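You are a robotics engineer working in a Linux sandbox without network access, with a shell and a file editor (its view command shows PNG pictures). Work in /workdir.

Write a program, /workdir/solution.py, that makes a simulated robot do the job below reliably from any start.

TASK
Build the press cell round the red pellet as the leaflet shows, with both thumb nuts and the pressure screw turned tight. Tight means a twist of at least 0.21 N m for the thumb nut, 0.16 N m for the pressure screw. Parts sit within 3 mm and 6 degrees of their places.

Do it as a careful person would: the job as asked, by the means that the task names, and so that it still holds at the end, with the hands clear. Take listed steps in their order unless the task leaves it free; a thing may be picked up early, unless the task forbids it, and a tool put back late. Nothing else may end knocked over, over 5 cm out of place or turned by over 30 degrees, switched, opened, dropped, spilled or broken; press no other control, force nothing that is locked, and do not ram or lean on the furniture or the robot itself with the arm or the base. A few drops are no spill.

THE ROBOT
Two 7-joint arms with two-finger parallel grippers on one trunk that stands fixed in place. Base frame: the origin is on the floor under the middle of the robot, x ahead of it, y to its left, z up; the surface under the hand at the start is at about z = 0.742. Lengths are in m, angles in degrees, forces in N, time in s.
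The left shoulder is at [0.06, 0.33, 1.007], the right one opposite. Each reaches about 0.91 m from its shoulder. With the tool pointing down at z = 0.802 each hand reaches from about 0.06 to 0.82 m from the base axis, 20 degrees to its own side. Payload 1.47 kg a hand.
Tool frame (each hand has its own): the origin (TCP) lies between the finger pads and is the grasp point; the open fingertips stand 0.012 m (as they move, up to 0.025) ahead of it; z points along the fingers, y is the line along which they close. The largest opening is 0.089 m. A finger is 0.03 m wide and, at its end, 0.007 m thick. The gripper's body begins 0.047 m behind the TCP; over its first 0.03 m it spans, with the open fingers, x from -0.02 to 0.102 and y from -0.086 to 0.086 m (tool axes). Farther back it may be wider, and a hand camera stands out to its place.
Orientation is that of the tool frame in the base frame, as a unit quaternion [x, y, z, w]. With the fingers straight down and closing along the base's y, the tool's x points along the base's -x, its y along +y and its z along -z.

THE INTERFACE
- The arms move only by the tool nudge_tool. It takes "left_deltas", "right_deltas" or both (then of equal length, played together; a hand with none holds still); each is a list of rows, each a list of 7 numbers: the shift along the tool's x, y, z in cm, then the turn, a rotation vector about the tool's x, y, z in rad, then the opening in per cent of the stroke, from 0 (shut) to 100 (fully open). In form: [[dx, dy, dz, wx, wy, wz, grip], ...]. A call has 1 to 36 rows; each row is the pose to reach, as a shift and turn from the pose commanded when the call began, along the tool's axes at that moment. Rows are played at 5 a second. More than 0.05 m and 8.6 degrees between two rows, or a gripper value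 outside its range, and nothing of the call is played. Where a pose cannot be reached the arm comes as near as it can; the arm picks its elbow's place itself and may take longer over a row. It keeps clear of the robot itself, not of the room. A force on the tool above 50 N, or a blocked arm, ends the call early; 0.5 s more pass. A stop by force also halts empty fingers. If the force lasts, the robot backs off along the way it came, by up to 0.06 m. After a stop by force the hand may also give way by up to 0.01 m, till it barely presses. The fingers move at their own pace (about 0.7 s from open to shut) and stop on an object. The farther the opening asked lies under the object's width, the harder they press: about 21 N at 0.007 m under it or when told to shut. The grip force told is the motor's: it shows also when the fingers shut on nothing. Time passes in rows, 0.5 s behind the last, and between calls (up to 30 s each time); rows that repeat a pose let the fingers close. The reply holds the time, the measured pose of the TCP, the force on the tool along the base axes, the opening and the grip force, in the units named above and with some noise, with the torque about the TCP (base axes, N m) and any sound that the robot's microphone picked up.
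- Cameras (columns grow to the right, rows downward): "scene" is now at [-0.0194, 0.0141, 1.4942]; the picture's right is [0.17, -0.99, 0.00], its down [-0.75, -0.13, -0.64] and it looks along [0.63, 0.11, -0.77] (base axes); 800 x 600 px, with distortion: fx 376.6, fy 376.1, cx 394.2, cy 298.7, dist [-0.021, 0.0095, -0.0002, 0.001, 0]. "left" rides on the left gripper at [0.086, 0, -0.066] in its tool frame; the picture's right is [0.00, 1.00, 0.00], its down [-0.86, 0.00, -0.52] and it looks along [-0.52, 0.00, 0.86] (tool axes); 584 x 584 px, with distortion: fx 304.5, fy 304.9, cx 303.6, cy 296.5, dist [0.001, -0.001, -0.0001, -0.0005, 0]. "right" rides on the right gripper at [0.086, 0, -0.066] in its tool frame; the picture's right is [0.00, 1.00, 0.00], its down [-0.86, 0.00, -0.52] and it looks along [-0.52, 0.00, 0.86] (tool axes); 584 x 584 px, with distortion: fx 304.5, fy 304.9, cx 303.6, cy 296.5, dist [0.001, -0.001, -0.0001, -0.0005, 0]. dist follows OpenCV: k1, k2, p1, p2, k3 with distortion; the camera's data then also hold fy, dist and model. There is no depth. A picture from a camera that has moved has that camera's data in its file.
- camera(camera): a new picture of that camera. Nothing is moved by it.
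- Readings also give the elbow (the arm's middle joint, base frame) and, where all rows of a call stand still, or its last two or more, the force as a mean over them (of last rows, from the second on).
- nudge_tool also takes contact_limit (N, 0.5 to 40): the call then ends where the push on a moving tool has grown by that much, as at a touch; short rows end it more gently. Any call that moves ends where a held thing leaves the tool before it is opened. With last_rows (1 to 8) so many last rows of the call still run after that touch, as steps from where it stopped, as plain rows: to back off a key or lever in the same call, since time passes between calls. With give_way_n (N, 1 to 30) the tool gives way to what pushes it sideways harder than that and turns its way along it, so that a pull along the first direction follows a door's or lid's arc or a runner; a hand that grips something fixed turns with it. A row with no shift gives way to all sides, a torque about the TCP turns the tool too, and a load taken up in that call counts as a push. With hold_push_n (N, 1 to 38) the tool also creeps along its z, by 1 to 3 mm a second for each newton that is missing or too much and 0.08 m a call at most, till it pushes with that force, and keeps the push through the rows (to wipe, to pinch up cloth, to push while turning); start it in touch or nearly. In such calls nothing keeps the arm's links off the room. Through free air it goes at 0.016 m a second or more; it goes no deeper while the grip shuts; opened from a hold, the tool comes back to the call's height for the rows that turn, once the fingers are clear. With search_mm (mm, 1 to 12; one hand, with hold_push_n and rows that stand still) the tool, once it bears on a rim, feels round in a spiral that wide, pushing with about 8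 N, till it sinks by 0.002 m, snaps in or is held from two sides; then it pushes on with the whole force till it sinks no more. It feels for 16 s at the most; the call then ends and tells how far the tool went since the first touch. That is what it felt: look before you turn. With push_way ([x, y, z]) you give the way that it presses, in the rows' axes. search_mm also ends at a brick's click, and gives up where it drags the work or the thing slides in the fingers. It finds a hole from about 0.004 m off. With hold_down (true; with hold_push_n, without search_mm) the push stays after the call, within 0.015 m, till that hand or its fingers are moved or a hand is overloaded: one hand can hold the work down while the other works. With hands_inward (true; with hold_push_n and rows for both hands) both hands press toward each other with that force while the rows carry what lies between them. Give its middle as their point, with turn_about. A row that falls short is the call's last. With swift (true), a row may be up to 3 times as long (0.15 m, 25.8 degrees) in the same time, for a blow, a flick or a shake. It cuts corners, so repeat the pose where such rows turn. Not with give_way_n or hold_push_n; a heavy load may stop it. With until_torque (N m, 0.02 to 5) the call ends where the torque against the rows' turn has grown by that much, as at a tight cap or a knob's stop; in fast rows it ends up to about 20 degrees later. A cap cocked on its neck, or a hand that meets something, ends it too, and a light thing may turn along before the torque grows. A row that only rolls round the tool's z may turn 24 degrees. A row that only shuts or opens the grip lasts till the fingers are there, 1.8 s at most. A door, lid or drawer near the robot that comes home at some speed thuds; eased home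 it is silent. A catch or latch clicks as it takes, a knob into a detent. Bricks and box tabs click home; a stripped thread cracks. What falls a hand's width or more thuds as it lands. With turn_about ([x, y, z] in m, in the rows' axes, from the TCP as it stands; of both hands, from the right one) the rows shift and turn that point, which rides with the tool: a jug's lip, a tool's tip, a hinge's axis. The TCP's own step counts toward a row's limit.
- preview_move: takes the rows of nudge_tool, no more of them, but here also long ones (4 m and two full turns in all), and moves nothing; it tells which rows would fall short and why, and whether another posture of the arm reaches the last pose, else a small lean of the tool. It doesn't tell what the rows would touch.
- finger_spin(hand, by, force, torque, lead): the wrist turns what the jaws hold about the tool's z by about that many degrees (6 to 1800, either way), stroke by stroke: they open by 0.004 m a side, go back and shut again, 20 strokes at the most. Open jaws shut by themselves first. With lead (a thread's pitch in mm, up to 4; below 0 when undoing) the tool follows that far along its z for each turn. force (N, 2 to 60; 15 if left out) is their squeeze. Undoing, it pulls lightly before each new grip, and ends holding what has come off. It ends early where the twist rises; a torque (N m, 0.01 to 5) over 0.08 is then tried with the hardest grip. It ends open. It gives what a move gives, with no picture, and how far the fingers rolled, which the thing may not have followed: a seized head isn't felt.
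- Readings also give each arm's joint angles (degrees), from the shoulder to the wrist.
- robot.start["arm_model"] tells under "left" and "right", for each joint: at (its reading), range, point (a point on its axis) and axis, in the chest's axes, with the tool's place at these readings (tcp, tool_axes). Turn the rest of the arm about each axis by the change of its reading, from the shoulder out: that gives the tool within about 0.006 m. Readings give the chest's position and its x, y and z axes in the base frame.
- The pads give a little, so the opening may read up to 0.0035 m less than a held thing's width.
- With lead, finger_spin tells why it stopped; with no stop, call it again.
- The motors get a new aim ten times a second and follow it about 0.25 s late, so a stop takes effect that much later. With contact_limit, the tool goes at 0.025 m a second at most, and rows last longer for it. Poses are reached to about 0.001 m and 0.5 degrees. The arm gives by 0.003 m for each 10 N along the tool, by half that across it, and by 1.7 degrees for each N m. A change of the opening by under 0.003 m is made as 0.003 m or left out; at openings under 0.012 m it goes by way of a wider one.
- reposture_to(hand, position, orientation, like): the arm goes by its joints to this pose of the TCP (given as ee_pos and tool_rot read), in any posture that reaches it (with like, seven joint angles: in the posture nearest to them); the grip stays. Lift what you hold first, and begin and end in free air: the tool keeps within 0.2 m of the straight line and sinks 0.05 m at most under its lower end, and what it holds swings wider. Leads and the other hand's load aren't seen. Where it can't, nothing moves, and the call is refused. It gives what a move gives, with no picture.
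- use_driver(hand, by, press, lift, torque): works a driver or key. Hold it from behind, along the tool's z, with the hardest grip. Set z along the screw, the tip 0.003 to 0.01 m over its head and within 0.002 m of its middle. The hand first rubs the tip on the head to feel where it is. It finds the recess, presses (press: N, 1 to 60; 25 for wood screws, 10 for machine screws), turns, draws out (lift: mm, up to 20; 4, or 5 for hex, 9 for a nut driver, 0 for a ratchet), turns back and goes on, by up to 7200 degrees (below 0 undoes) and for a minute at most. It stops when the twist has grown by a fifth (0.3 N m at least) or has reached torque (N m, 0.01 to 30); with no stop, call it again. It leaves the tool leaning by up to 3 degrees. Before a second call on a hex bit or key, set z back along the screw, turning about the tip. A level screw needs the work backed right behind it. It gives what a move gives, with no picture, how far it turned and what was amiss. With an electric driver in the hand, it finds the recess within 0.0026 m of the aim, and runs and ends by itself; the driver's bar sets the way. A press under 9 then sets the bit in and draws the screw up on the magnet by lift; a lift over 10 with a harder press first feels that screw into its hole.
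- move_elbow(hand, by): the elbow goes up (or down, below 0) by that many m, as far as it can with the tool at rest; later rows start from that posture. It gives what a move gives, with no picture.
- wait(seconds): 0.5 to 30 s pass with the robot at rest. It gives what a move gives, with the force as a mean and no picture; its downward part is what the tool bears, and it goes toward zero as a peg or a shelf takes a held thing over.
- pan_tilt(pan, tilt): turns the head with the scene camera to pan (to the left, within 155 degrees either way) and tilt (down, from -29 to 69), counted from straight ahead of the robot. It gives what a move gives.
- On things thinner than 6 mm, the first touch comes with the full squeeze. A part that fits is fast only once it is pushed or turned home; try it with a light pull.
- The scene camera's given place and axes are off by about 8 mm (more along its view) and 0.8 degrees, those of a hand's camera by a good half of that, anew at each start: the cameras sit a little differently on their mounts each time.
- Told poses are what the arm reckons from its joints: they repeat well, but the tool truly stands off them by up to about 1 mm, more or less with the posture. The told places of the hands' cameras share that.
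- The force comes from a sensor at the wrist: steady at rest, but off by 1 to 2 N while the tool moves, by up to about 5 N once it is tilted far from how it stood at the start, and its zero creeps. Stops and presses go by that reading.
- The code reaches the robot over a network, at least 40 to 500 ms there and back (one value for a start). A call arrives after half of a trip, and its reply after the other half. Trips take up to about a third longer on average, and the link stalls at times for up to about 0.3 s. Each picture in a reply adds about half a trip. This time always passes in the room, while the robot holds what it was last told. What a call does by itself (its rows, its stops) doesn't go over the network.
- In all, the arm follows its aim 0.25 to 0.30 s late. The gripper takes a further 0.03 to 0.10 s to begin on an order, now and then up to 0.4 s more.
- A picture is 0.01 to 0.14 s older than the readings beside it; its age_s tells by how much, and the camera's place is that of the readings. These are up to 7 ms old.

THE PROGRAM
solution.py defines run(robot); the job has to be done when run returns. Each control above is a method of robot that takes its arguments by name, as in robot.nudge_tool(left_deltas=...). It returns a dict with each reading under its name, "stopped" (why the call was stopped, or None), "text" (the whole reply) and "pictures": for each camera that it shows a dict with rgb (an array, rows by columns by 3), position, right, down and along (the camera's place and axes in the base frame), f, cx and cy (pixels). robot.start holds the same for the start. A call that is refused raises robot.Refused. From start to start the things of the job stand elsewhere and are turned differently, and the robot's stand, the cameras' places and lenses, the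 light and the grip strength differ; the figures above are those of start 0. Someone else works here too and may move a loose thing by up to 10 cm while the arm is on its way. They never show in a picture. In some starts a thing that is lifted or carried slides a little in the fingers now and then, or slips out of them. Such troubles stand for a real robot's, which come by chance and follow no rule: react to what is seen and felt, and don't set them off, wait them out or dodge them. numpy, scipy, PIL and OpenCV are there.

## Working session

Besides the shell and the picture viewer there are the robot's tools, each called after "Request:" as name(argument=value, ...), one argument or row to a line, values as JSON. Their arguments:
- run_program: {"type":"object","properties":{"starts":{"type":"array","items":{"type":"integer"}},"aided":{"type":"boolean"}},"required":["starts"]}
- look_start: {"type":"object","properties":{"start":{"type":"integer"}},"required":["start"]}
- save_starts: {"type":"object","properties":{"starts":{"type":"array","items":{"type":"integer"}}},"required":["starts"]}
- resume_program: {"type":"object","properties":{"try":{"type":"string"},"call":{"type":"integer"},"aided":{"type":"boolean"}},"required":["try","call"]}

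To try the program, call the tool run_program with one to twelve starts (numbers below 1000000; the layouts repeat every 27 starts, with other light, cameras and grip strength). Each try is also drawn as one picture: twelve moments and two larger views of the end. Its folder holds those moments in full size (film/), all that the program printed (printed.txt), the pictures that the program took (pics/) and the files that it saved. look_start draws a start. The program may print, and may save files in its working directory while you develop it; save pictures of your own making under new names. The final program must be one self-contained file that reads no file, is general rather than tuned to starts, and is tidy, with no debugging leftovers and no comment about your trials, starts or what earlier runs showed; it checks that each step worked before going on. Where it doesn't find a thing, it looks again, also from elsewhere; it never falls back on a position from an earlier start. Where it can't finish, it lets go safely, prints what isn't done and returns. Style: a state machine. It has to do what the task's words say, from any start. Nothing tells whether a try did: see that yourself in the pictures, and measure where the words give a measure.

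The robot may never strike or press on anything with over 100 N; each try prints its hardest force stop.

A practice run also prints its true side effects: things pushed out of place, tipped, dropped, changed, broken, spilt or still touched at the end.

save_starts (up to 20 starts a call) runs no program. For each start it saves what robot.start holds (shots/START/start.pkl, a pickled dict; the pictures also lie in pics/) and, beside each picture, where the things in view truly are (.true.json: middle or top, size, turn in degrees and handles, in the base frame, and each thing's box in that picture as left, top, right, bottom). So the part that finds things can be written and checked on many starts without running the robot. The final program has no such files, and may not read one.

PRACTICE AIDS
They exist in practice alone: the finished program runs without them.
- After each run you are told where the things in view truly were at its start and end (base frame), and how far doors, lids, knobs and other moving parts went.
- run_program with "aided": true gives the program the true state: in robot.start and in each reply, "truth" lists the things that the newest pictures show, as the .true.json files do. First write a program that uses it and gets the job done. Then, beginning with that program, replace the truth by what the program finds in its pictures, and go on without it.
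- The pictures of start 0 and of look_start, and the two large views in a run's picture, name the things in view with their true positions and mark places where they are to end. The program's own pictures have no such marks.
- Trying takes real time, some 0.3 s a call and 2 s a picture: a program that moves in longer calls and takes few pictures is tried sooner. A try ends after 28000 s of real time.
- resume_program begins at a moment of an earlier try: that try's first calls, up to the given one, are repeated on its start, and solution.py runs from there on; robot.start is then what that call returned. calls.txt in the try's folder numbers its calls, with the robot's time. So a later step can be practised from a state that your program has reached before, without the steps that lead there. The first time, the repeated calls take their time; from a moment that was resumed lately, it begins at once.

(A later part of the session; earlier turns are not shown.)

```bash
cd /workdir && cat dev/p2_parts.py
```

```text
# ------------------------------------------------------------------- the parts

# Colours as (log R/G, log B/G, log G) against the bench mat, each with its tolerance.
WHITE = [((0.29, 0.13, 0.60), (0.14, 0.14, 0.35))]
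STEEL = [((0.29, 0.13, 0.25), (0.14, 0.14, 0.75))]
BLACK = [((0.29, 0.13, -0.80), (0.20, 0.20, 0.55))]
BEIGE = [((0.42, -0.15, 0.18), (0.17, 0.17, 0.45))]
BRASS = [((0.50, -0.60, 0.10), (0.22, 0.40, 0.70)), ((0.30, -0.05, 0.75), (0.14, 0.30, 0.30))]
BLUE = [((-0.08, 0.60, -0.42), (0.30, 0.25, 0.65))]
RED = [((1.10, -0.15, -0.70), (0.45, 0.35, 0.65))]


@dataclass(eq=False)
class Kind:
    name: str
    shape: Shape
    tints: list
    face: tuple  # inner radius, radius and height of the upper face that bears the tint
    span: float  # the width that the jaws take
    grip: float  # where the fingertips go, over the underside
    rest: float = 3.7  # the underside's height over the bench, as it lies ready
    merit: float = 0.25  # how well a picture must match to show it

    def __post_init__(self):
        self.face = np.array(self.face) * MM
        self.span, self.grip, self.rest = self.span * MM, self.grip * MM, self.rest * MM
        self.height = self.shape.tubes[:, 4].max()
        self.round = self.shape.slab is None


POSTS = (-70, 70)
FRAME = Kind("frame",
             Shape([(x, 0, 7, 14.7, 105.7) for x in POSTS] + [(x, 0, 4, 105.7, 133.7) for x in POSTS],
                   [(0, 19, 14.2)] + [(x, 6.8, 105.7) for x in POSTS] + [(x, 3.5, 133.7) for x in POSTS],
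                   slab=(90, 36, 0.7, 14.7)),
             STEEL, face=(0, 0, 14.7), span=14.5, grip=70, rest=0)
STUD = Shape([(0, 0, 4, 122, 133.7)], [(0, 3.5, 133.7)])
LOWER_INSULATOR = Kind("white insulator",
                       Shape([(0, 0, 18, 0, 7), (0, 13.5, 18, 7, 12.6)],
                             [(0, 18, 12.6), (0, 13.5, 12.1)], [(0, 18, 0.2)]),
                       WHITE, face=(13.5, 18, 12.6), span=36, grip=5.5)
ANVIL = Kind("steel anvil",
             Shape([(0, 0, 12.9, 0, 10.3), (0, 0, 6.3, 10.3, 26.2)],
                   [(0, 6.0, 25.9), (0, 12.7, 10.3)], [(0, 12.9, 0.2), (0, 6.3, 10.3)]),
             STEEL, face=(0, 12.7, 10.5), span=12.7, grip=13.5, merit=0.1)
SLEEVE = Kind("beige sleeve",
              Shape([(0, 7, 17, 0, 3), (0, 7, 12, 3, 33.2)],
                    [(0, 11.7, 33.2), (0, 6.7, 31.6)], [(0, 16.8, 3), (0, 17, 0.2)]),
              BEIGE, face=(7, 11.7, 33.2), span=24, grip=14)
JACKET = Kind("blue jacket",
              Shape([(0, 13, 18.9, 0, 22.8)], [(0, 18.9, 22.8), (0, 13, 22)], [(0, 18.8, 0)]),
              BLUE, face=(13, 18.9, 22.8), span=36.7, grip=7)
PELLET = Kind("red pellet", Shape([(0, 0, 6.4, 0, 8.6)], [(0, 6.4, 8.6)], [(0, 6.4, 0.2)]),
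              RED, face=(0, 6.4, 8.6), span=12.8, grip=4)
PLUNGER = Kind("brass plunger",
               Shape([(0, 0, 12.9, 18.3, 29.5), (0, 0, 6.3, 0, 18.3)],
                     [(0, 12.8, 29.2)], [(0, 12.8, 18.3), (0, 6.2, 0.4)]),
               BRASS, face=(0, 12.8, 29.2), span=26, grip=18)
UPPER_INSULATOR = Kind("black insulator",
                       Shape([(0, 0, 18, 0, 12.6)], [(0, 17.9, 12.3), (0, 8.9, 13.2)], [(0, 17.8, 0)]),
                       BLACK, face=(8.9, 17.9, 12.6), span=36, grip=4.5)
BRIDGE = Kind("blue bridge",
              Shape([(0, 5, 11, 12, 17.5)],
                    [(0, 11, 17.5), (0, 5.3, 16)] + [(x, 4.6, 11.5) for x in POSTS],
                    slab=(86, 16, 0, 11.8)),
              BLUE, face=(0, 0, 11.8), span=32, grip=2)
WASHER = Kind("washer", Shape([(0, 5, 10.7, 0, 3.6)], [(0, 10.6, 3.6), (0, 5, 3.2)], [(0, 10.7, 0.2)]),
              STEEL, face=(5, 10.6, 3.6), span=21.4, grip=0.5, rest=10.7, merit=0.15)
NUT = Kind("thumb nut", Shape([(0, 4.6, 13.7, 5, 14.6)], [(0, 13.4, 14.6), (0, 4.6, 14.3)], [(0, 13.7, 5)]),
           BRASS, face=(4.6, 13.4, 14.6), span=27.2, grip=5)
SCREW = Kind("pressure screw",
             Shape([(0, 0, 16.6, 36, 49.6), (0, 0, 4.8, 0, 36)], [(0, 16.5, 49.6)], [(0, 16.5, 36)]),
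             BLACK, face=(0, 16.5, 49.6), span=33.2, grip=36)


# --------------------------------------------------------------- finding things

def tint(colours):
    logs = np.log(colours + 4)
    return np.stack([logs[..., 0] - logs[..., 1], logs[..., 2] - logs[..., 1], logs[..., 1]], -1)


def mat_tint(pictures):
    colours = np.vstack([picture.smooth[::4, ::4].reshape(-1, 3) for picture in pictures])
    red, green, blue = colours.T
    return tint(np.median(colours[(green > 1.15 * red) & (green > 1.03 * blue) & (green > 30)], 0))


def likeness(colours, kind, mat):
    tints = tint(colours) - mat
    return np.max([1 / (1 + (((tints - middle) / tolerance) ** 2).sum(-1) ** 2)
                   for middle, tolerance in kind.tints], 0)


def stencil(radius, pitch):
    ticks = np.arange(-int(radius / pitch) - 2, int(radius / pitch) + 3) * pitch
    return np.meshgrid(ticks, ticks)


def weighted_mean(image, weights, pattern=1.0):
    kernel = (pattern * weights / weights.sum()).astype(np.float32)
    return cv2.filter2D(image.astype(np.float32), -1, kernel, borderType=cv2.BORDER_CONSTANT)


def rim_votes(colours, radius, grain, pitch):
    """For each place in a plan view, how much of a circle round it is an edge."""
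    x, y = stencil(radius, pitch)
    rim, twice = (1 - np.abs(np.hypot(x, y) - radius) / pitch).clip(0), 2 * np.arctan2(y, x)
    dy, dx = np.gradient(colours, axis=(0, 1))
    xx, yy, xy = (dx * dx).sum(2), (dy * dy).sum(2), (dx * dy).sum(2)
    power = xx + yy + (1.5 * grain) ** 2
    return (weighted_mean((xx - yy) / power, rim, np.cos(twice))
            + weighted_mean(2 * xy / power, rim, np.sin(twice))).clip(0.001)


def slab_votes(alike, shown, kind, pitch):
    """For each place in a plan view, how well a slab of that colour fits there, and at which yaw."""
    length, width = kind.shape.slab[:2]
    x, y = stencil(np.hypot(length, width) + 0.02, pitch)
    yaws, votes = np.arange(0, 180, 3), []
    for yaw in yaws:
        cos, sin, _ = heading(yaw)
        beyond = np.maximum(np.abs(x * cos + y * sin) - length, np.abs(y * cos - x * sin) - width)
        inside, border = 1.0 * (beyond < 0), 1.0 * ((beyond > 0) & (beyond < 0.014))
        votes.append(weighted_mean(np.where(shown, alike, 0.4), inside) - weighted_mean(alike * shown, border))
    return np.max(votes, 0), yaws[np.argmax(votes, 0)]


def spot(picture, kind, mat, around, reach):
    """Where the picture shows things of this kind near a place, the likeliest first.

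    What lies in line with a known thing is left out.
    """
    pitch, margin = (1.0 * MM, 0.02) if kind.round else (2.5 * MM, 0.1)
    x, y = stencil(reach + margin, pitch)
    foot = np.stack([around[0] + x, around[1] + y, np.full(x.shape, BENCH_Z + kind.rest)], -1)
    inner, radius, face_z = kind.face
    eye, sparse = picture.camera.pos, foot[::2, ::2] + face_z * UP
    sparse = eye + (sparse - eye) * (eye[2] - BENCH_Z) / (eye[2] - sparse[..., 2:])
    shown = picture.shows(sparse.reshape(-1, 3)).reshape(sparse.shape[:2])
    shown = cv2.resize(shown.astype(np.uint8), x.shape, interpolation=cv2.INTER_NEAREST)
    alike = likeness(picture.colours(foot + face_z * UP), kind, mat)
    if kind.round:
        spans = np.hypot(*stencil(radius, pitch))
        rims = [rim_votes(picture.colours(foot + z * UP), r, picture.grain, pitch) for _, r, z in kind.shape.rims]
        votes = np.prod(rims, 0) ** (1 / len(rims)) * weighted_mean(
            alike * shown, 1.0 * ((spans > inner + pitch / 2) & (spans < radius - pitch / 2)))
        yaws, spread, reaches = 0 * x, (4, 4, 0, 0, 0, 0), (3, 2, 1.5)
    else:
        votes, yaws = slab_votes(alike, shown, kind, pitch)
        spread, reaches = (10, 10, 0, 0, 0, 6), (8, 6, 4, 2.5, 1.5)
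    found = []
    for _ in range(4):
        best = np.unravel_index(np.argmax(votes), votes.shape)
        if votes[best] < 0.15:
            break
        match = fit([picture], kind.shape, Pose.upright(foot[best], yaws[best]), spread, reaches)
        found.append((votes[best] * match.score * match.share, match.pose))
        votes[np.hypot(x - x[best], y - y[best]) < margin] = 0
    return [pose for merit, pose in sorted(found, key=lambda entry: -entry[0]) if merit > kind.merit]


def measure_loose(pictures, kind, guess):
    """Measures a part that stands near a guessed place, on its tray or on the bench."""
    yaw = 0 if kind.round else 3
    free = fit(pictures, kind.shape, guess, (4, 4, 4, 0, 0, yaw), (6, 4, 2.5, 1.5))
    floors = BENCH_Z + np.array([kind.rest, TRAY_FLOOR, 0.0])
    gaps = np.abs(floors - free.pose.pos[2]) - [1 * MM, 0, 0]
    if gaps.min() > 2 * MM:
        return free
    standing = Pose(at_height(free.pose.pos, floors[np.argmin(gaps)]), free.pose.rot)
    return fit(pictures, kind.shape, standing, (2, 2, 0, 0, 0, yaw), (3, 2, 1.5))


def measure_held(picture, kind, held):
    """Measures a part in the fingers; it has left the pose that it had only if that fits clearly better."""
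    def match(pose, play):
        return fit([picture], kind.shape, picture.tool @ pose, (0.7, 0.3, play, 0, play, 0), (3, 2, 1.5))

    pads = Pose.upright([0, 0, tip_ahead(kind.span) - 4 * MM])
    slid = [Pose.upright([0, 0, down * MM]) for down in (-4, -2, 2, 3.5, 5, 6.5, 8, 10, 12)]
    tipped = [pads.moved(np.array([0, 0, 0, 0, lean, 0])) @ pads.inverse() for lean in (-12, -8, -4, 4, 8, 12)]
    same = match(held, 0.7)
    other = max((match(change @ held, 1.5) for change in slid + tipped), key=lambda found: found.score)
    return other if other.score > same.score + 0.12 else same


def lean_of(held):
    """How far a held part is turned about the line between the pads."""
    return float(np.degrees(np.arctan2(-held.rot[0, 2], -held.rot[2, 2])))
```

```bash
cd /workdir && cat dev/p3_arm.py
```

```text
# -------------------------------------------------------------------- the arms

DOWN = np.diag([-1.0, 1.0, -1.0])
TRAVEL_Z = 0.935
LOOK_Z = 0.86
BODY_BOXES = np.array([(-22, 22, -80, 80, -150, -47), (0, 104, -18, 18, -150, -47)]) * MM
FINGERTIPS = np.array([(-15, 0, 24), (15, 0, 24), (0, 0, -20)]) * MM
TRIMS = (np.array(list(product(*[(0, -1, 1, -2, 2)] * 3, *[(0, -1, 1)] * 3)))
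         * np.repeat([MM, np.radians(0.5)], 3))
STILL = Pose.upright([0, 0, 0])


class Slipped(Exception):
    """The jaws no longer hold their load."""


def lean_and_yaw(rot):
    """A tool's orientation as a yaw about the vertical, then a lean (a rotation vector)."""
    axis = np.cross(-UP, rot[:, 2])
    sine = np.linalg.norm(axis)
    lean = axis * np.degrees(np.arctan2(sine, -rot[2, 2])) / max(sine, 1e-9)
    return lean, bearing(-turn(-lean) @ rot[:, 0])


def clearance(tool, width, obstacles):
    """The least gap between a hand that points down and upright cylinders (x, y, radius, top)."""
    gap = np.inf
    for x, y, radius, top in obstacles:
        local = tool.inner([x, y, min(top, tool.pos[2] + 0.06)])
        for box in (*hand_boxes(width), *BODY_BOXES):
            if tool.pos[2] - box[5] < top + 0.003:
                gap = min(gap, np.hypot(*(local - local.clip(box[0::2], box[1::2]))[:2]) - radius)
    return gap


class Arm:
    """One arm with its hand and camera.

    The hand's yaw is counted as a swivel from the arm's own direction, where
    the wrist has its stop; moves never turn it through there.
    """
    SPAN = 0.637
    HAND = (0.076, 0.247)  # how far the TCP lies outward of and under the wrist
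    SWIVELS = np.arange(30, 331, 3)
    POSTURE = [25, 10, 0, 120, 0, 60, -90]

    def __init__(self, robot, side):
        self.robot, self.side = robot, side
        self.sign = 1 if side == "left" else -1
        self.shoulder = np.array([0.06, 0.33 * self.sign, 1.007])
        self.home = np.array([0.46, 0.33 * self.sign, 0.97])
        self.mount, self.mat, self.opening = CAMERA_MOUNT, None, STROKE
        self.load = None  # the width of what the jaws hold
        self.note(robot.start)

    def note(self, reply):
        self.reply = reply
        self.pose = Pose(np.array(self.reading("ee_pos")), Rotation.from_quat(self.reading("tool_rot")).as_matrix())
        self.width, self.twist = self.reading("grip_width"), self.reading("ft_torque")[2]
        if self.load and self.width < self.load - 3 * MM:
            self.load = None
            raise Slipped
        return reply

    def reading(self, name):
        return self.reply[f"{self.side}_{name}"]

    @property
    def yaw(self):
        return lean_and_yaw(self.pose.rot)[1]

    def azimuth(self, pos):
        return bearing(pos - self.shoulder)

    def swivel(self, pos, yaw):
        return (yaw - self.azimuth(pos)) % 360

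    def sideways(self, pos, swivel=90):
        """A yaw with the camera on the side toward the other arm."""
        return self.azimuth(pos) + self.sign * swivel

    def lean_for(self, pos):
        """The least outward lean, as a rotation vector, with which the hand reaches a place."""
        outward = heading(self.azimuth(pos))
        for degrees in range(30):
            lean = np.cross(outward, UP) * degrees
            wrist = pos + turn(lean) @ (self.HAND[1] * UP - self.HAND[0] * outward)
            if np.linalg.norm(wrist - self.shoulder) < self.SPAN:
                break
        return lean

    def stance(self, pos, yaw):
        return Pose(pos, turn(self.lean_for(pos)) @ turn(UP * yaw) @ DOWN)

    def play(self, steps, **options):
        """Plays poses given in the tool's axes; tells why they were stopped, if they were."""
        rows = [[*map(float, 100 * step.pos), *map(float, Rotation.from_matrix(step.rot).as_rotvec()),
                 float(np.clip(100 * self.opening / STROKE, 0, 100))] for step in steps]
        return self.note(self.robot.nudge_tool(**{self.side + "_deltas": rows}, **options))["stopped"]

    def move(self, goal, stride=0.035, **options):
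        """Goes straight to a pose, starting and stopping softly."""
        while True:
            ends = []
            for pose in (self.pose, goal):
                lean, yaw = lean_and_yaw(pose.rot)
                ends.append(np.r_[pose.pos, lean, self.swivel(pose.pos, yaw)])
            change = ends[1] - ends[0]
            angle = np.linalg.norm(change[3:6]) + abs(change[6]) + 150 * apart(goal.pos, self.pose.pos)
            count = int(np.ceil(1.3 * max(np.linalg.norm(change[:3]) / stride, angle / 7.5, 0.1)))
            shares = np.arange(1, count + 1) / count
            shares -= 0.3 * np.sin(2 * np.pi * shares) / (2 * np.pi)
            path = [Pose(at[:3], turn(at[3:6]) @ turn(UP * (at[6] + self.azimuth(at[:3]))) @ DOWN)
                    for at in ends[0] + shares[:36, None] * change]
            stopped = self.play([self.pose.inverse() @ pose for pose in path], **options)
            if stopped or count <= 36 or np.linalg.norm(self.pose.pos - path[-1].pos) > 0.02:
                return stopped

    def settle(self, goal, marks=FINGERTIPS):
        """Goes to a pose, then trims it for the marks (points in the tool's axes) to stand right.

        The arm moves in whole steps along and about the base's axes, so a
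        slight lean serves as the fine adjustment.  Tells whether it got there.
        """
        self.move(goal)
        for slack in (0.2 * MM, 0.45 * MM):
            levers = marks @ self.pose.rot.T
            misses = (self.pose.pos + levers - goal.outer(marks)
                      + TRIMS[:, None, :3] + np.cross(TRIMS[:, None, 3:], levers))
            skews = Rotation.from_matrix(self.pose.rot @ goal.rot.T).as_rotvec() + TRIMS[:, 3:]
            costs = (((misses * [1, 1, 0.3]) ** 2).sum(2).mean(1) + ((0.025 * skews) ** 2).sum(1)
                     + slack ** 2 * TRIMS.any(1))
            trim = TRIMS[np.argmin(costs)]
            if not trim.any():
                break
            local = trim.reshape(2, 3) @ self.pose.rot
            self.play([Pose(local[0], turn(np.degrees(local[1])))] * 2)
        return np.linalg.norm(self.pose.pos - goal.pos) < 2.5 * MM

    def shift(self, by, stride=0.035, **options):
        return self.move(Pose(self.pose.pos + by, self.pose.rot), stride, **options)

    def rise(self, z):
        if z > self.pose.pos[2] + MM:
            self.move(self.stance(at_height(self.pose.pos, z), self.yaw))

    def travel(self, pos, yaw, over=TRAVEL_Z):
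        """Goes up, across above everything on the bench, and down."""
        if apart(pos, self.pose.pos) > 0.012:
            self.rise(over)
            self.move(self.stance(at_height(pos, max(over, pos[2])), yaw))
        if np.linalg.norm(pos - self.pose.pos) > 2 * MM or abs(wrapped(yaw - self.yaw)) > 1:
            self.move(self.stance(pos, yaw))

    def feel(self, by, limit=3.0, pace=1.0 * MM):
        """Moves slowly until it touches something; tells whether it did."""
        count = int(np.clip(np.linalg.norm(by) / pace, 2, 36))
        way = self.pose.rot.T @ by
        return bool(self.play([Pose.upright(way * (i + 1) / count) for i in range(count)], contact_limit=limit))

    def jaws(self, opening):
        self.opening, self.load = min(opening, STROKE), None
        self.play([STILL] * 3)

    def take(self, span):
        """Shuts the jaws; tells whether they hold something of that width."""
        self.jaws(0)
        if abs(self.width - span) < 2.5 * MM:
            self.load = self.width
        return self.load is not None

    def roll(self, degrees, rows):
        self.play([Pose.upright([0, 0, 0], degrees * (i + 1) / rows) for i in range(rows)])

    def spin(self, degrees, torque, pitch):
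        """Runs a thread along, stroke by stroke; tells whether the twist rose to the torque."""
        self.load = None
        reply = self.note(self.robot.finger_spin(hand=self.side, by=float(degrees), force=20, torque=torque,
                                                 lead=float(np.sign(degrees) * pitch / MM)))
        self.opening = self.width
        return "torque asked" in (reply["stopped"] or "")

    def look(self):
        shot = self.robot.camera(camera=self.side)["pictures"][self.side]
        return Picture(shot, self.pose.pos, self.width, self.mount)

    def take_posture(self):
        """Goes home in the posture from which the whole bench is reached smoothly."""
        goal = self.stance(self.home, self.sideways(self.home))
        self.note(self.robot.reposture_to(hand=self.side, position=goal.pos.tolist(), like=self.POSTURE,
                                          orientation=Rotation.from_matrix(goal.rot).as_quat().tolist()))

    def park(self):
        aside = self.home + [-0.03, 0.09 * self.sign, 0]
        self.travel(aside, self.sideways(aside))

    def calibrate_camera(self):
        """Tells whether the fingers' outline was found."""
        pictures = []
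        for opening in (STROKE, 0.05, 0.02):
            self.jaws(opening)
            pictures.append(self.look())
        self.jaws(STROKE)
        self.mount, share = calibrate(pictures)
        self.mat = mat_tint(pictures)
        return share > 0.65
```

```bash
cd /workdir && cat dev/p4_job.py
```

```text
# --------------------------------------------------------------------- the job

@dataclass(eq=False)
class Step:
    """One picture of the leaflet; heights are those of the part's underside over the bench, in mm."""
    kind: Kind
    side: str  # the tray that it comes from
    guide: Kind  # the part that it goes into or over
    entry: float  # where it first meets its guide
    stop: float  # where the hand sets it down
    seat: float  # where it ends
    x: float = 0.0  # its place along the frame
    pitch: float = 0.0
    torque: float = 0.0

    def __post_init__(self):
        for name in ("entry", "stop", "seat", "x", "pitch"):
            setattr(self, name, getattr(self, name) * MM)


LEAFLET = [Step(LOWER_INSULATOR, "left", FRAME, 15, 12, 12),
           Step(ANVIL, "left", LOWER_INSULATOR, 25, 20.5, 20.5),
           Step(SLEEVE, "left", ANVIL, 47.5, 32, 32),
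           Step(JACKET, "left", SLEEVE, 66, 35, 35),
           Step(PELLET, "left", SLEEVE, 66, 62, 48),
           Step(PLUNGER, "left", SLEEVE, 66, 57.5, 57.5),
           Step(UPPER_INSULATOR, "left", PLUNGER, 88, 83, 83),
           Step(BRIDGE, "right", FRAME, 134, 106, 106),
           *(Step(WASHER, "right", FRAME, 134, 118, 118, x) for x in POSTS),
           *(Step(NUT, "right", FRAME, 134, 128, 122, x, pitch=1.25, torque=0.21) for x in POSTS),
           Step(SCREW, "right", BRIDGE, 124, 104, 98, pitch=1.5, torque=0.16)]
EASIEST_FIRST = [PELLET, JACKET, SLEEVE, LOWER_INSULATOR, UPPER_INSULATOR, PLUNGER, ANVIL,
                 BRIDGE, SCREW, NUT, WASHER]
LOOKOUTS = {"frame": [(0.58, 0.04), (0.50, 0.15), (0.50, -0.08), (0.62, 0.2)],
            "left": [(0.63, 0.31), (0.63, 0.18), (0.63, 0.44), (0.48, 0.3), (0.48, 0.1)],
            "right": [(0.63, -0.18), (0.62, -0.06), (0.63, -0.32), (0.48, -0.25), (0.48, -0.05)]}
# Where a part that meets the rim of its guide is tried next: x and y in mm, yaw in degrees.
OFFSETS = [0.36 * np.sqrt(i) * heading(137.5 * i) for i in range(26)]
TWISTS = [(0, 0, 0.5), (0, 0, -0.5)]
EASY_REACH = 0.665
NEAR_POST = np.array([0.43, 0.0, 0.0])
FAR_EDGE_X = 0.77
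FINGER_ROOM = 0.012
MOST_VISITS = 6


class Failure(Exception):
    pass


class Job:
    """The state machine: each state is a method that returns the next one."""

    def __init__(self, robot):
        self.robot = robot
        self.arms = {side: Arm(robot, side) for side in ("left", "right")}
        self.side = "left"  # the arm at work
        self.todo = list(LEAFLET)
        self.frame = None
        self.fitted = []  # (step, its pose on the frame)
        self.loose = []  # (kind, pose) as last seen
        self.decoys = []  # (kind, place) of what only looks like a part
        self.leads = []  # places where the wanted part may lie
        self.part = None  # where that part lies, or lay
        self.held = None  # its pose in the tool's axes
        self.aim = None  # the point of the bench under its place
        self.visits = Counter()

    def run(self):
        state = self.prepare
        while state:
            self.visits[state.__name__, len(self.todo)] += 1
            try:
                if self.visits[state.__name__, len(self.todo)] > MOST_VISITS:
                    raise Failure(f"no progress in '{state.__name__}'")
                state = state()
            except Slipped:
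                state = self.lost
            except (Failure, self.robot.Refused) as failure:
                state = self.give_up(failure)

    # ---- what is known

    @property
    def step(self):
        return self.todo[0]

    @property
    def arm(self):
        return self.arms[self.side]

    def cell(self):
        """The frame and the parts on it, as (shape, pose)."""
        if self.frame is None:
            return []
        return [(FRAME.shape, self.frame)] + [(step.kind.shape, self.frame @ pose) for step, pose in self.fitted]

    def posts(self):
        return [self.frame.outer([x * MM, 0, 0]) for x in POSTS]

    def obstacles(self, besides):
        things = self.cell() + [(kind.shape, pose) for kind, pose in self.loose]
        pillars = [(*pose.outer([x, 0, 0])[:2], radius, pose.pos[2] + top)
                   for shape, pose in things for x, _, radius, _, top in shape.tubes]
        return [pillar for pillar in pillars if apart(pillar, besides) > 0.012]

    def best_yaw(self, pos, width, yaws=None):
        """The yaw that leaves the hand most room at a place and keeps its camera off the leaflet."""
        arm, obstacles = self.arm, self.obstacles(pos)

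        def merit(yaw):
            tool = arm.stance(pos, yaw)
            overhang = max(0.0, tool.outer([0.104, 0, -0.047])[0] - FAR_EDGE_X)
            swivel = arm.swivel(pos, yaw)
            return (min(clearance(tool, width, obstacles), 0.03) - overhang
                    - 2e-5 * abs(wrapped(yaw - arm.sideways(pos))) - max(0.0, abs(swivel - 180) - 155))

        return max(arm.azimuth(pos) + arm.SWIVELS if yaws is None else yaws, key=merit)

    def use(self, side):
        """Leaves the bench to one arm."""
        self.side = side
        self.arms["right" if side == "left" else "left"].park()

    def use_arm_for(self, place):
        """Changes over to the other arm where the one at work would have to stretch."""
        if self.held is None and apart(place, self.arm.shoulder) > EASY_REACH:
            self.use(min(self.arms, key=lambda side: apart(place, self.arms[side].shoulder)))

    def look(self):
        picture = self.arm.look()
        if self.held is not None:
            picture.covers = [(self.step.kind.shape, picture.tool @ self.held)]
        return picture

    def other_yaw(self, pos, yaw):
        swivel = self.arm.swivel(pos, yaw)
        return yaw + (60 if swivel < 90 or 180 < swivel < 270 else -60)

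    def two_views(self, pos, yaw, over=TRAVEL_Z):
        """Two pictures of what lies under a place, from different sides; the hand ends at this yaw."""
        pictures = []
        for angle in (self.other_yaw(pos, yaw), yaw):
            self.arm.travel(pos, angle, over)
            pictures.append(self.look())
        return pictures

    def measure_frame(self, pictures, guess, close=True):
        """Takes the frame's place from the pictures; tells whether they show it near the guess."""
        guess = Pose(at_height(guess.pos, BENCH_Z), guess.rot)
        on_it = [(step.kind.shape, guess @ pose) for step, pose in self.fitted]
        match = fit([picture.behind(on_it) for picture in pictures], FRAME.shape, guess,
                    (4, 4, 0.5, 0, 0, 3), (8, 5, 3, 2, 1.5))
        if match.score > 0.35:
            self.frame = match.pose
        return match.score > 0.35

    # ---- getting ready

    def prepare(self):
        for arm in self.arms.values():
            arm.take_posture()
        for arm in self.arms.values():
            for swivel in (90, 50, 130):
                arm.travel(arm.home, arm.sideways(arm.home, swivel))
                if arm.calibrate_camera():
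                    break
            else:
                raise Failure(f"the {arm.side} camera does not show the fingers")
        self.use("left")
        return self.find_frame

    def find_frame(self):
        arm = self.arm
        for lookout in ([] if self.frame is None else [self.frame.pos]) + LOOKOUTS["frame"]:
            pos = at_height(lookout, 0.98)
            arm.travel(pos, arm.sideways(pos), pos[2])
            for guess in spot(self.look(), FRAME, arm.mat, pos, 0.2)[:1]:
                if self.frame is not None and abs(wrapped(guess.yaw - self.frame.yaw)) > 90:
                    guess = guess @ Pose.upright([0, 0, 0], 180)
                pos = at_height(guess.pos, self.headroom())
                if self.measure_frame(self.two_views(pos, arm.sideways(pos), pos[2]), guess):
                    near = (all(apart(post, self.arms["right"].shoulder) < EASY_REACH for post in self.posts())
                            and apart(self.frame.pos, self.arms["left"].shoulder) < EASY_REACH)
                    if self.held is not None:
                        return self.carry if near else self.put_back
                    return self.find_part if near else self.draw_frame
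        return self.find_frame

    def draw_frame(self):
        """Slides the frame, by one post, to where both arms reach all of it."""
        arm, post = min(((arm, post) for arm in self.arms.values() for post in self.posts()),
                        key=lambda pair: pair[1][0] + 5 * max(0.0, apart(pair[1], pair[0].shoulder) - 0.69))
        self.use(arm.side)
        along = self.frame.inner(post)
        hold = at_height(post, BENCH_Z + FRAME.grip + tip_ahead(FRAME.span))
        yaw = self.best_yaw(hold, 0.05)
        arm.opening = 0.05
        arm.travel(at_height(hold, TRAVEL_Z), yaw)
        if not self.measure_frame([self.look()], self.frame):
            return self.find_frame
        hold = at_height(self.frame.outer(along), hold[2])
        arm.settle(arm.stance(at_height(hold, 0.91), yaw))
        if not arm.feel(hold - arm.pose.pos, 5) and arm.take(FRAME.span):
            corner = np.array([min(hold[0], NEAR_POST[0]), hold[1], hold[2] + 1.5 * MM])
            for goal in (corner, at_height(NEAR_POST, corner[2])):
                arm.move(arm.stance(goal, yaw), 0.008)
            arm.shift(-1.5 * MM * UP)
        arm.jaws(0.05)
        self.frame = Pose(self.frame.pos + at_height(arm.pose.pos - hold, 0), self.frame.rot)
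        arm.rise(TRAVEL_Z)
        return self.find_frame

    # ---- fetching a part

    def find_part(self):
        if not self.todo:
            return self.withdraw
        kind = self.step.kind
        self.use(self.step.side)
        wanted = Counter(step.kind for step in self.todo if step.side == self.step.side)
        last_seen = [pose.pos for other, pose in self.loose if other is kind]
        for lookout in self.leads + last_seen[:1] + LOOKOUTS[self.step.side]:
            pos = at_height(lookout, TRAVEL_Z)
            arm = self.arm
            arm.opening = STROKE
            arm.travel(pos, arm.sideways(pos, 60))
            picture = self.look().behind(self.cell())
            seen = []
            for other in (other for other in EASIEST_FIRST if wanted[other]):
                poses = [pose for pose in spot(picture, other, arm.mat, pos, 0.17)
                         if not any(decoy is other and apart(pose.pos, at) < 0.008 for decoy, at in self.decoys)]
                for pose in poses[:wanted[other]]:
                    seen.append((other, pose))
                    picture.covers.append((other.shape, pose))
            self.loose = seen + [entry for entry in self.loose if entry[0] not in dict(seen) and entry[0] is not kind]
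            found = [pose for other, pose in seen if other is kind]
            if found:
                self.part = found[0]
                return self.grasp
        self.decoys = []
        return self.find_part

    def grasp(self):
        arm, kind = self.arm, self.step.kind
        opening, reach = kind.span + FINGER_ROOM, kind.grip + tip_ahead(kind.span)
        yaws = None if kind.round else [self.part.yaw, self.part.yaw + 180]
        yaw = self.best_yaw(self.part.pos + reach * UP, opening, yaws)
        by_frame = any(apart(self.part.pos, post) < 0.085 for post in self.posts())
        pictures = self.two_views(at_height(self.part.pos, 0.9 if by_frame else LOOK_Z), yaw)
        match = measure_loose([picture.behind(self.cell()) for picture in pictures], kind, self.part)
        if match.score < 0.25:
            self.decoys.append((kind, self.part.pos))
            return self.find_part
        if not kind.round:
            yaw += wrapped(match.pose.yaw - yaw, 180)
        self.part = Pose.upright(match.pose.pos, yaw)
        rot = arm.stance(at_height(self.part.pos, BENCH_Z + 0.085), yaw).rot
        tool = Pose(self.part.pos + reach * UP, rot)
        above = kind.height - kind.grip + 0.008
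        arm.opening = opening
        if arm.settle(Pose(tool.pos + above * UP, rot)) and not arm.feel(-above * UP, pace=1.5 * MM):
            arm.settle(tool)
            if arm.take(kind.span):
                return self.lift
            arm.jaws(opening)
        arm.rise(LOOK_Z)
        return self.find_part

    def lift(self):
        arm, kind = self.arm, self.step.kind
        held = arm.pose.inverse() @ self.part
        self.held = Pose(held.pos * [1, 0, 1], turn([0, lean_of(held), 0]) @ DOWN)
        self.loose = [entry for entry in self.loose if apart(entry[1].pos, self.part.pos) > 0.01]
        self.leads = [self.part.pos]
        arm.shift(0.03 * UP, 0.01)
        if self.part.pos[2] > BENCH_Z + 2 * TRAY_FLOOR and kind is WASHER:
            self.decoys.append((kind, self.part.pos))
        return self.carry

    def see_hold(self, picture):
        """Measures anew how the part sits in the fingers; tells whether it has slid."""
        match = measure_held(picture.bare(), self.step.kind, self.held)
        held = picture.tool.inverse() @ match.pose
        slid = match.score > 0.3 and (np.linalg.norm(held.pos - self.held.pos) > 1.6 * MM
                                      or abs(lean_of(held) - lean_of(self.held)) > 3)
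        if slid:
            self.held = held
        return slid

    def lost(self):
        arm = self.arm
        self.held, self.leads = None, [arm.pose.pos] + self.leads
        arm.rise(TRAVEL_Z)
        arm.jaws(STROKE)
        self.robot.wait(seconds=3)
        return self.find_part

    def put_back(self):
        """Sets the part down where it was taken from."""
        arm, kind = self.arm, self.step.kind
        tool = self.part @ self.held.inverse()
        arm.travel(tool.pos + 0.03 * UP, self.part.yaw, self.headroom())
        arm.settle(Pose(tool.pos + 0.02 * UP, tool.rot))
        arm.feel(-0.028 * UP)
        arm.jaws(kind.span + FINGER_ROOM)
        self.held = None
        arm.rise(TRAVEL_Z)
        return self.find_frame

    # ---- fitting it

    def headroom(self):
        """A height at which the hand, with what it holds, passes over the cell."""
        return TRAVEL_Z if self.held is None else max(TRAVEL_Z, BENCH_Z + FRAME.height + self.held.pos[2] + 0.025)

    def carry(self):
        """Takes the part over its place, and measures that place from close by."""
        arm, step, kind = self.arm, self.step, self.step.kind
        place = self.frame.outer([step.x, 0, step.stop + self.held.pos[2]])
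        yaws = None if kind.round else [self.frame.yaw, self.frame.yaw + 180]
        yaw = self.best_yaw(place, kind.span + FINGER_ROOM, yaws)
        over = self.headroom()
        arm.travel(at_height(place, over), self.other_yaw(place, yaw), over)
        picture = self.look()
        self.see_hold(picture)
        if not self.measure_frame([picture], self.frame):
            return self.find_frame
        hover = max(LOOK_Z, BENCH_Z + step.entry + self.held.pos[2] + 0.035)
        pictures = self.two_views(at_height(self.frame.outer([step.x, 0, 0]), hover), yaw, over)
        self.see_hold(pictures[-1])
        if not self.measure_frame(pictures, self.frame):
            return self.find_frame
        axis = self.frame.outer([step.x, 0, 0])
        guides = [(STUD, Pose.upright(axis))] if step.x else [
            cover for cover in self.cell()[1:] if cover[0] is step.guide.shape]
        for shape, guess in guides:
            others = [cover for cover in self.cell()[1:] if cover[0] is not shape]
            guide = fit([picture.behind(others) for picture in pictures], shape, guess, (2, 2, 1, 0, 0, 0))
            axis = guide.pose.pos if guide.score > 0.25 else guess.pos
        self.aim = Pose.upright(at_height(axis, BENCH_Z), yaw if kind.round else yaw + wrapped(self.frame.yaw - yaw, 180))
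        return self.seat

    def height(self):
        """That of the held part's underside over the bench."""
        return (self.arm.pose @ self.held).pos[2] - BENCH_Z

    def seat(self):
        """Lowers the part by touch; where it meets a rim, lifts it and tries a little aside."""
        arm, step, kind = self.arm, self.step, self.step.kind
        offsets = OFFSETS[:1] + ([] if kind.round else TWISTS) + OFFSETS[1:]
        if self.visits["seat", len(self.todo)] == 1:
            offsets = offsets[:10]
        marks = [(0, 0, 0)] if kind.round else [(x * MM, 0, 0) for x in POSTS]
        home = step.stop + min(2.6 * MM, (step.entry - step.stop) / 2 + 0.9 * MM)
        for x, y, twist in offsets:
            start = Pose.upright([x * MM, y * MM, step.entry + 4 * MM], twist)
            arm.settle(self.aim @ start @ self.held.inverse(), self.held.outer(marks))
            touched = arm.feel((step.stop - 4 * MM - self.height()) * UP, 3 if kind.round else 2)
            if home < self.height() < step.entry - 5 * MM:
                touched = arm.feel((step.stop - 4 * MM - self.height()) * UP, 6)
            if touched and self.height() < home:
                return self.run_down if step.torque else self.release
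            arm.shift((step.entry + 5 * MM - self.height()) * UP, 0.006)
            if self.see_hold(self.look()) or not touched:
                break
        return self.carry

    def run_down(self):
        """Spins the part down its thread until the twist rises."""
        arm, step = self.arm, self.step
        axis, drop, level = (arm.pose @ self.held).pos, self.held.pos[2], self.height()
        self.held, spare = None, 900
        while spare > 0:
            ahead, before = 360 * max(0.0, level - step.seat) / step.pitch, arm.pose.pos[2]
            degrees = min(ahead + 270, 1080)
            snug = arm.spin(degrees, 1.35 * step.torque, step.pitch)
            level = max(step.seat - 0.5 * MM, level + arm.pose.pos[2] - before)
            arm.settle(arm.stance(at_height(axis, BENCH_Z + level + drop), arm.yaw))
            spare = 0 if snug else spare - max(90.0, degrees - ahead)
        return self.tighten

    def tighten(self):
        """Turns on in small steps until the wrist, at rest, reads more than the twist asked for."""
        arm, step = self.arm, self.step
        pos, best = arm.pose.pos, 0.0
        for _ in range(5):
            arm.jaws(step.kind.span + FINGER_ROOM)
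            arm.settle(arm.stance(pos, arm.azimuth(pos) + 240))
            zero = arm.twist
            if not arm.take(step.kind.span):
                return self.release
            for _ in range(10):
                arm.roll(2.5, 2)
                best = max(best, arm.twist - zero)
                if best > 1.25 * step.torque:
                    return self.release
            arm.roll(140, 6)
        print(f"The {step.kind.name} holds a twist of {best:.2f} N m.")
        return self.release

    def release(self):
        arm, step = self.arm, self.step
        self.held = None
        arm.jaws(step.kind.span + FINGER_ROOM)
        arm.shift((step.entry - step.stop + step.kind.height - step.kind.grip + 0.005) * UP, 0.015)
        return self.inspect

    def inspect(self):
        arm, step = self.arm, self.step
        arm.opening = 0.07
        pictures = self.two_views(at_height(arm.pose.pos, max(LOOK_Z, arm.pose.pos[2] + 0.02)), arm.yaw)
        place = self.aim @ Pose.upright([0, 0, step.seat])
        match = fit([picture.behind(self.cell()) for picture in pictures], step.kind.shape, place,
                    (2, 2, 3, 0, 0, 0 if step.kind.round else 1))
        self.fitted.append((step, self.frame.inverse() @ (match.pose if match.score > 0.3 else place)))
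        self.todo.pop(0)
        self.leads = []
        return self.find_part

    # ---- the end

    def withdraw(self):
        for arm in self.arms.values():
            arm.park()

    def give_up(self, failure):
        print("Stopped:", failure)
        print("Not done:", ", ".join(step.kind.name for step in self.todo))
        with suppress(Slipped, self.robot.Refused):
            if self.held is not None:
                self.put_back()
        with suppress(self.robot.Refused):
            self.withdraw()


def run(robot):
    Job(robot).run()
```

```bash
cd /workdir && cat dev/p9_dev.py dev/build.py dev/summ.py dev/L.py dev/view.py
```

```text
# ===================== DEV ONLY =====================
import pickle as _pk, sys as _sys, time as _time, traceback as _tb
np.set_printoptions(suppress=True, linewidth=250)
_S = dict(n=0, calls=0, job=None, t=0)
def _log(*a):
    with open('log.txt', 'a') as f: f.write(' '.join(str(x) for x in a) + '\n')
def _mm(v, d=1): return np.round(1000 * np.asarray(v), d)
class _Robot:
    def __init__(s, r): s._r = r; s.start = r.start; s.Refused = r.Refused
    def __getattr__(s, name):
        f = getattr(s._r, name)
        def call(**kw):
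            r = f(**kw); _S['calls'] += 1; _S['t'] = r.get('t', _S['t'])
            if 'truth' in r: _S['truth'] = r['truth']
            if name == 'camera': return r
            side = kw.get('hand') or ('left' if 'left_deltas' in kw else 'right')
            rows = kw.get(side + '_deltas'); opts = {k: v for k, v in kw.items() if 'deltas' not in k and k not in ('hand', 'orientation', 'like')}
            if side + '_ee_pos' not in r: return r
            rot = Rotation.from_quat(r[side + '_tool_rot']).as_matrix(); lean, yaw = lean_and_yaw(rot)
            _log(f"    c{_S['calls']} t{r['t']:.0f} {side[0]} {name if not rows else len(rows)}", opts or '', _mm(r[side + '_ee_pos']), f"yaw{yaw:.1f}", np.round(lean[:2], 1), 'F', r[side + '_contact_force'], 'Mz', r[side + '_ft_torque'][2], 'w', round(1000 * r[side + '_grip_width'], 1), r[side + '_grip_force'], 'j', np.round(r[side + '_joint angles']).astype(int).tolist() if len(rows or []) > 8 or not rows else '', (r['stopped'] or '').split(';')[0].replace('the force on the tool changed by as much as was asked','touch'))
            for l in r['text'].split('\n'):
                if not any(l.startswith(k) for k in ('t:', 'left_', 'right_', 'chest', 'head', 'truth')) and l.strip() and 'joints allow' not in l and 'changed by as much' not in l and 'commanded pose now' not in l: _log('      |', l[:400])
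            return r
        return call
_look = Arm.look
def _look2(s):
    cam = s.robot.camera; got = {}
    def spy(**kw):
        r = cam(**kw); got['shot'] = r['pictures'][s.side]; return r
    s.robot.camera = spy
    try: p = _look(s)
    finally: del s.robot.camera
    _S['n'] += 1; p.n = _S['n']
    shot = dict(got['shot']); shot['rgb'] = cv2.imencode('.png', shot['rgb'])[1]
    _pk.dump((shot, s.pose.pos, s.width, s.mount.pos, s.mount.rot, s.mat, s.side, _S.get('truth')), open(f"v{p.n:03d}.pkl", 'wb'))
    _log(f"    pic {p.n} (c{_S['calls']})")
    return p
Arm.look = _look2
def _name(shape): return next((k.name for k in globals().values() if isinstance(k, Kind) and k.shape is shape), 'other')
_fit = fit
def fit(pictures, shape, guess, spread, *a, **k):
    m = _fit(pictures, shape, guess, spread, *a, **k)
    if _sys._getframe(1).f_code.co_name not in ('spot', 'measure_held'):
        d = guess.inverse() @ m.pose
        _log('  FIT', _name(shape), [p.n for p in pictures], _mm(m.pose.pos), f'yaw{m.pose.yaw:.1f} tilt{m.pose.tilt:.1f}', 'd', _mm(d.pos), np.round(Rotation.from_matrix(d.rot).as_rotvec(degrees=True), 1), f'score {m.score:.2f} share {m.share:.2f}')
    return m
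_spot = spot
def spot(picture, kind, *a, **k):
    f = _spot(picture, kind, *a, **k); _log('  SPOT', kind.name, [_mm(p.pos[:2], 0).astype(int).tolist() for p in f]); return f
_cal = calibrate
def calibrate(ps):
    m, q = _cal(ps); _log('  CAL', _mm(m.pos - CAMERA_MOUNT.pos), round(q, 2)); return m, q
def _wrap(name):
    f = getattr(Job, name)
    def g(s, *a):
        _log(f"{name.upper()} {s.todo[0].kind.name if s.todo else ''} c{_S['calls']} t{_S['t']:.0f}", *a)
        try: _pk.dump(_freeze(s), open(f"s{_S['calls']:04d}_{name}.pkl", 'wb'))
        except Exception as e: _log('freeze failed', e)
        if STOP_AT and (name, len(LEAFLET) - len(s.todo)) == STOP_AT: raise SystemExit
        r = f(s, *a)
        if s.held is not None and name == 'lift': _log('  held', _mm(s.held.pos), np.round(Rotation.from_matrix(s.held.rot @ DOWN).as_rotvec(degrees=True), 1))
        if name == 'inspect' and s.fitted: _log('  fitted', s.fitted[-1][0].kind.name, _mm(s.fitted[-1][1].pos))
        return r
    g.__name__ = name; setattr(Job, name, g)
def _enc(v):
    if isinstance(v, Pose): return {'P': (v.pos, v.rot)}
    if isinstance(v, Step): return {'S': LEAFLET.index(v)}
    if isinstance(v, Kind): return {'K': v.name}
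    if isinstance(v, (list, tuple)): return type(v)(_enc(x) for x in v)
    return v
def _dec(v):
    if type(v) is dict and len(v) == 1:
        if 'P' in v: return Pose(*v['P'])
        if 'S' in v: return LEAFLET[v['S']]
        if 'K' in v: return next(k for k in globals().values() if isinstance(k, Kind) and k.name == v['K'])
    if isinstance(v, (list, tuple)): return type(v)(_dec(x) for x in v)
    return v
def _freeze(j):
    return ({k: _enc(v) for k, v in j.__dict__.items() if k not in ('robot', 'arms', 'visits')}, {s: {k: _enc(getattr(a, k)) for k in ('mount', 'mat', 'opening', 'load')} for s, a in j.arms.items()})
_mh = measure_held
def measure_held(p, kind, held):
    m = _mh(p, kind, held); h = p.tool.inverse() @ m.pose
    tr = _S.get('truth'); tr = (tr['things'] if isinstance(tr, dict) else tr) or []
    tt = [(_mm(p.tool.inner(t['centre']) + [0, 0, t['size'][2] / 2]), t['tilt']) for t in tr if kind.name in t['name'] and np.linalg.norm(t['centre'] - p.tool.pos) < 0.055]
    _log('  HOLD', kind.name, p.n, 'was', _mm(held.pos), 'moved', _mm(h.pos - held.pos), 'lean %.1f->%.1f' % (lean_of(held), lean_of(h)), 'score %.2f' % m.score, 'true', *tt)
    return m
_feel = Arm.feel
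def _feel2(s, *a, **k):
    j = _S['job']; inseat = _sys._getframe(1).f_code.co_name == 'seat'
    if inseat: e0 = _mm(j.aim.inner((s.pose @ j.held).pos)[:2])
    r = _feel(s, *a, **k)
    if inseat:
        P = j.aim.inverse() @ s.pose @ j.held
        _log('  TRY', j.step.kind.name, 'off', e0, _mm(P.pos[:2]), 'yaw %.1f tilt %.1f' % (P.yaw, P.tilt), 'touch', r, 'h %.1f' % (1000 * j.height()), 'stop', round(1000 * j.step.stop, 1))
    return r
Arm.feel = _feel2
for _n in STATES:
    if hasattr(Job, _n): _wrap(_n)
def run(robot):
    job = _S['job'] = Job(_Robot(robot)); t0 = _time.process_time()
    if RESUME:
        name, (d, arms) = RESUME[0], _pk.loads(RESUME[1])
        job.__dict__.update({k: _dec(v) for k, v in d.items()})
        for s, a in arms.items(): job.arms[s].__dict__.update({k: _dec(v) for k, v in a.items()})
        job.prepare = getattr(job, name)
    try:
        if EXPERIMENT: EXPERIMENT(job)
        else: job.run()
    except SystemExit: pass
    except Exception: _log(_tb.format_exc()); print(_tb.format_exc()[-600:])
    _log('END', _S['calls'], 'calls', _S['n'], 'pics', 't', _S['t'], 'cpu', round(_time.process_time() - t0))
"""build.py [final] [stop=state:index] [resume=runs/X/s0123_state.pkl] [exp=file]"""
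import sys,os
a=dict(x.split('=') if '=' in x else (x,1) for x in sys.argv[1:])
s=''.join(open(f'/workdir/dev/{f}.py').read() for f in ('p1_vision','p2_parts','p3_arm','p4_job'))
if 'final' not in a:
    st=a.get('stop'); st=(st.split(':')[0],int(st.split(':')[1])) if st else None
    r=a.get('resume'); r=(os.path.basename(r)[6:-4],open(r,'rb').read()) if r else None
    s+=f"\nSTOP_AT={st!r}\nRESUME={r!r}\nEXPERIMENT=None\nSTATES='run_down lift prepare find_frame draw_frame find_part grasp carry seat search tighten release inspect lost put_back review withdraw give_up reseat'.split()\n"
    s+=open('/workdir/dev/p9_dev.py').read()
    if 'exp' in a: s+=open(a['exp']).read()
open('/workdir/solution.py','w').write(s); compile(s,'solution.py','exec')
"""summ.py RUNPREFIX : short digest of each try"""
import sys,glob,re,os
for d in sorted(sum((glob.glob(f'/workdir/runs/{a}*') for a in sys.argv[1:]),[])):
    if not os.path.exists(d+'/log.txt'): continue
    L=open(d+'/log.txt').read().split('\n'); out=[]; tries={}; states={}; cur=None; tw=[]; grip=[]
    for l in L:
        m=re.match(r'([A-Z_]+) (.*) c(\d+) t',l)
        if m:
            cur=m.group(1); states.setdefault(m.group(2),[]).append(cur)
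            if cur in('LOST','GIVE_UP','PUT_BACK'): out.append(l)
            if cur=='TIGHTEN': tw.append([])
        if l.startswith('  TRY'):
            m=re.match(r'  TRY (.*) off.* h ([-\d.]+)',l); tries.setdefault(m.group(1),[]).append(m.group(2))
        if l.startswith('  HOLD'):
            m=re.search(r'moved \[(.*?)\]',l); v=[float(x) for x in m.group(1).split()]
            if max(map(abs,v))>1.2: out.append(l.replace('array','')[:170])
        if '|' in l and not re.search('fingers rolled|strokes|torque asked',l): out.append(l.strip()[:200])
        if cur=='TIGHTEN' and ' Mz ' in l: tw[-1].append(float(re.search(r'Mz ([-\d.]+)',l).group(1)))
        m=re.search(r' w 3[56]\.\d ([12]\d\.\d)',l)
        if m: grip.append(float(m.group(1)))
        if l.startswith(('END','Traceback')): out.append(l)
    print('==',os.path.basename(d),'grip',round(sum(grip)/max(1,len(grip)),1),'twist',[(len(t),max(t)) for t in tw if t])
    print('  h:',' | '.join(k.split()[-1][:5]+' '+(','.join(v) if len(v)<4 else f'{len(v)}x {v[0]}..{v[-1]}') for k,v in tries.items()))
    from collections import Counter
    for k,v in states.items():
        n=2 if k in('washer','thumb nut') else 1
        c={a:b for a,b in Counter(v).items() if b>n+(a=='FIND_FRAME' and k.startswith('white')) or (a in('FIND_FRAME','DRAW_FRAME') and not k.startswith('white'))}
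        if c: print('  rep',k,c)
    for o in out: print('  ',o)
import sys;sys.path.insert(0,'/workdir/dev')
exec(''.join(open(f'/workdir/dev/{f}.py').read() for f in ('p1_vision','p2_parts','p3_arm','p4_job')))
import pickle,time,json,glob,os,re
from mont import mont
np.set_printoptions(suppress=True,linewidth=220,precision=2)
def V(run,n):
    shot,tcp,w,mp,mr,mat,side,truth=pickle.load(open(f'/workdir/runs/{run}/v{n:03d}.pkl','rb'))
    shot=dict(shot); shot['rgb']=cv2.imdecode(shot['rgb'],1)
    p=Picture(shot,tcp,w,Pose(mp,mr)); p.mat=mat; p.side=side; p.n=n
    p.truth=(truth['things'] if isinstance(truth,dict) else truth) or []
    return p
def mm(v): return np.round(1000*np.asarray(v),1)
def crop(p,at,half=50,k=4,things=(),gamma=0.7):
    u=np.round(p.project(np.array(at))).astype(int)
    im=np.pad(p.rgb,((300,300),(300,300),(0,0)))[u[1]+300-half:u[1]+300+half,u[0]+300-half:u[0]+300+half,::-1]
    im=cv2.resize((255*(im/255.)**gamma).astype(np.uint8),None,fx=k,fy=k,interpolation=cv2.INTER_CUBIC)
    for shape,pose in things:
        pts=pose.outer(shape.outline(pose.inner(p.camera.pos))[0]); pts=pts[p.shows(pts)]
        for q in (p.project(pts)-u+half+0.5)*k-0.5: cv2.circle(im,tuple(np.round(q).astype(int).tolist()),1,(255,0,255),-1)
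    return np.ascontiguousarray(im[::-1,::-1])
"""view.py run out cols scale n[:x0,y0,x1,y1] ..."""
import sys,pickle,cv2,numpy as np
from mont import mont
run,out,cols,sc=sys.argv[1],sys.argv[2],int(sys.argv[3]),float(sys.argv[4])
ims=[]; box=None
for a in sys.argv[5:]:
    if ',' in a: box=[int(v) for v in a.split(',')]; continue
    r=run
    if ':' in a: r,a=a.split(':')
    im=cv2.imdecode(pickle.load(open(f'/workdir/runs/{r}/v{int(a):03d}.pkl','rb'))[0]['rgb'],1)[...,::-1]
    if box: im=im[box[1]:box[3],box[0]:box[2]]
    im=cv2.resize(np.ascontiguousarray(im[::-1,::-1]),None,fx=sc,fy=sc,interpolation=cv2.INTER_CUBIC if sc>1 else cv2.INTER_AREA)
    cv2.putText(im,a,(4,16),0,0.6,(0,255,255),2); ims.append(im)
mont(ims,cols,out)
```

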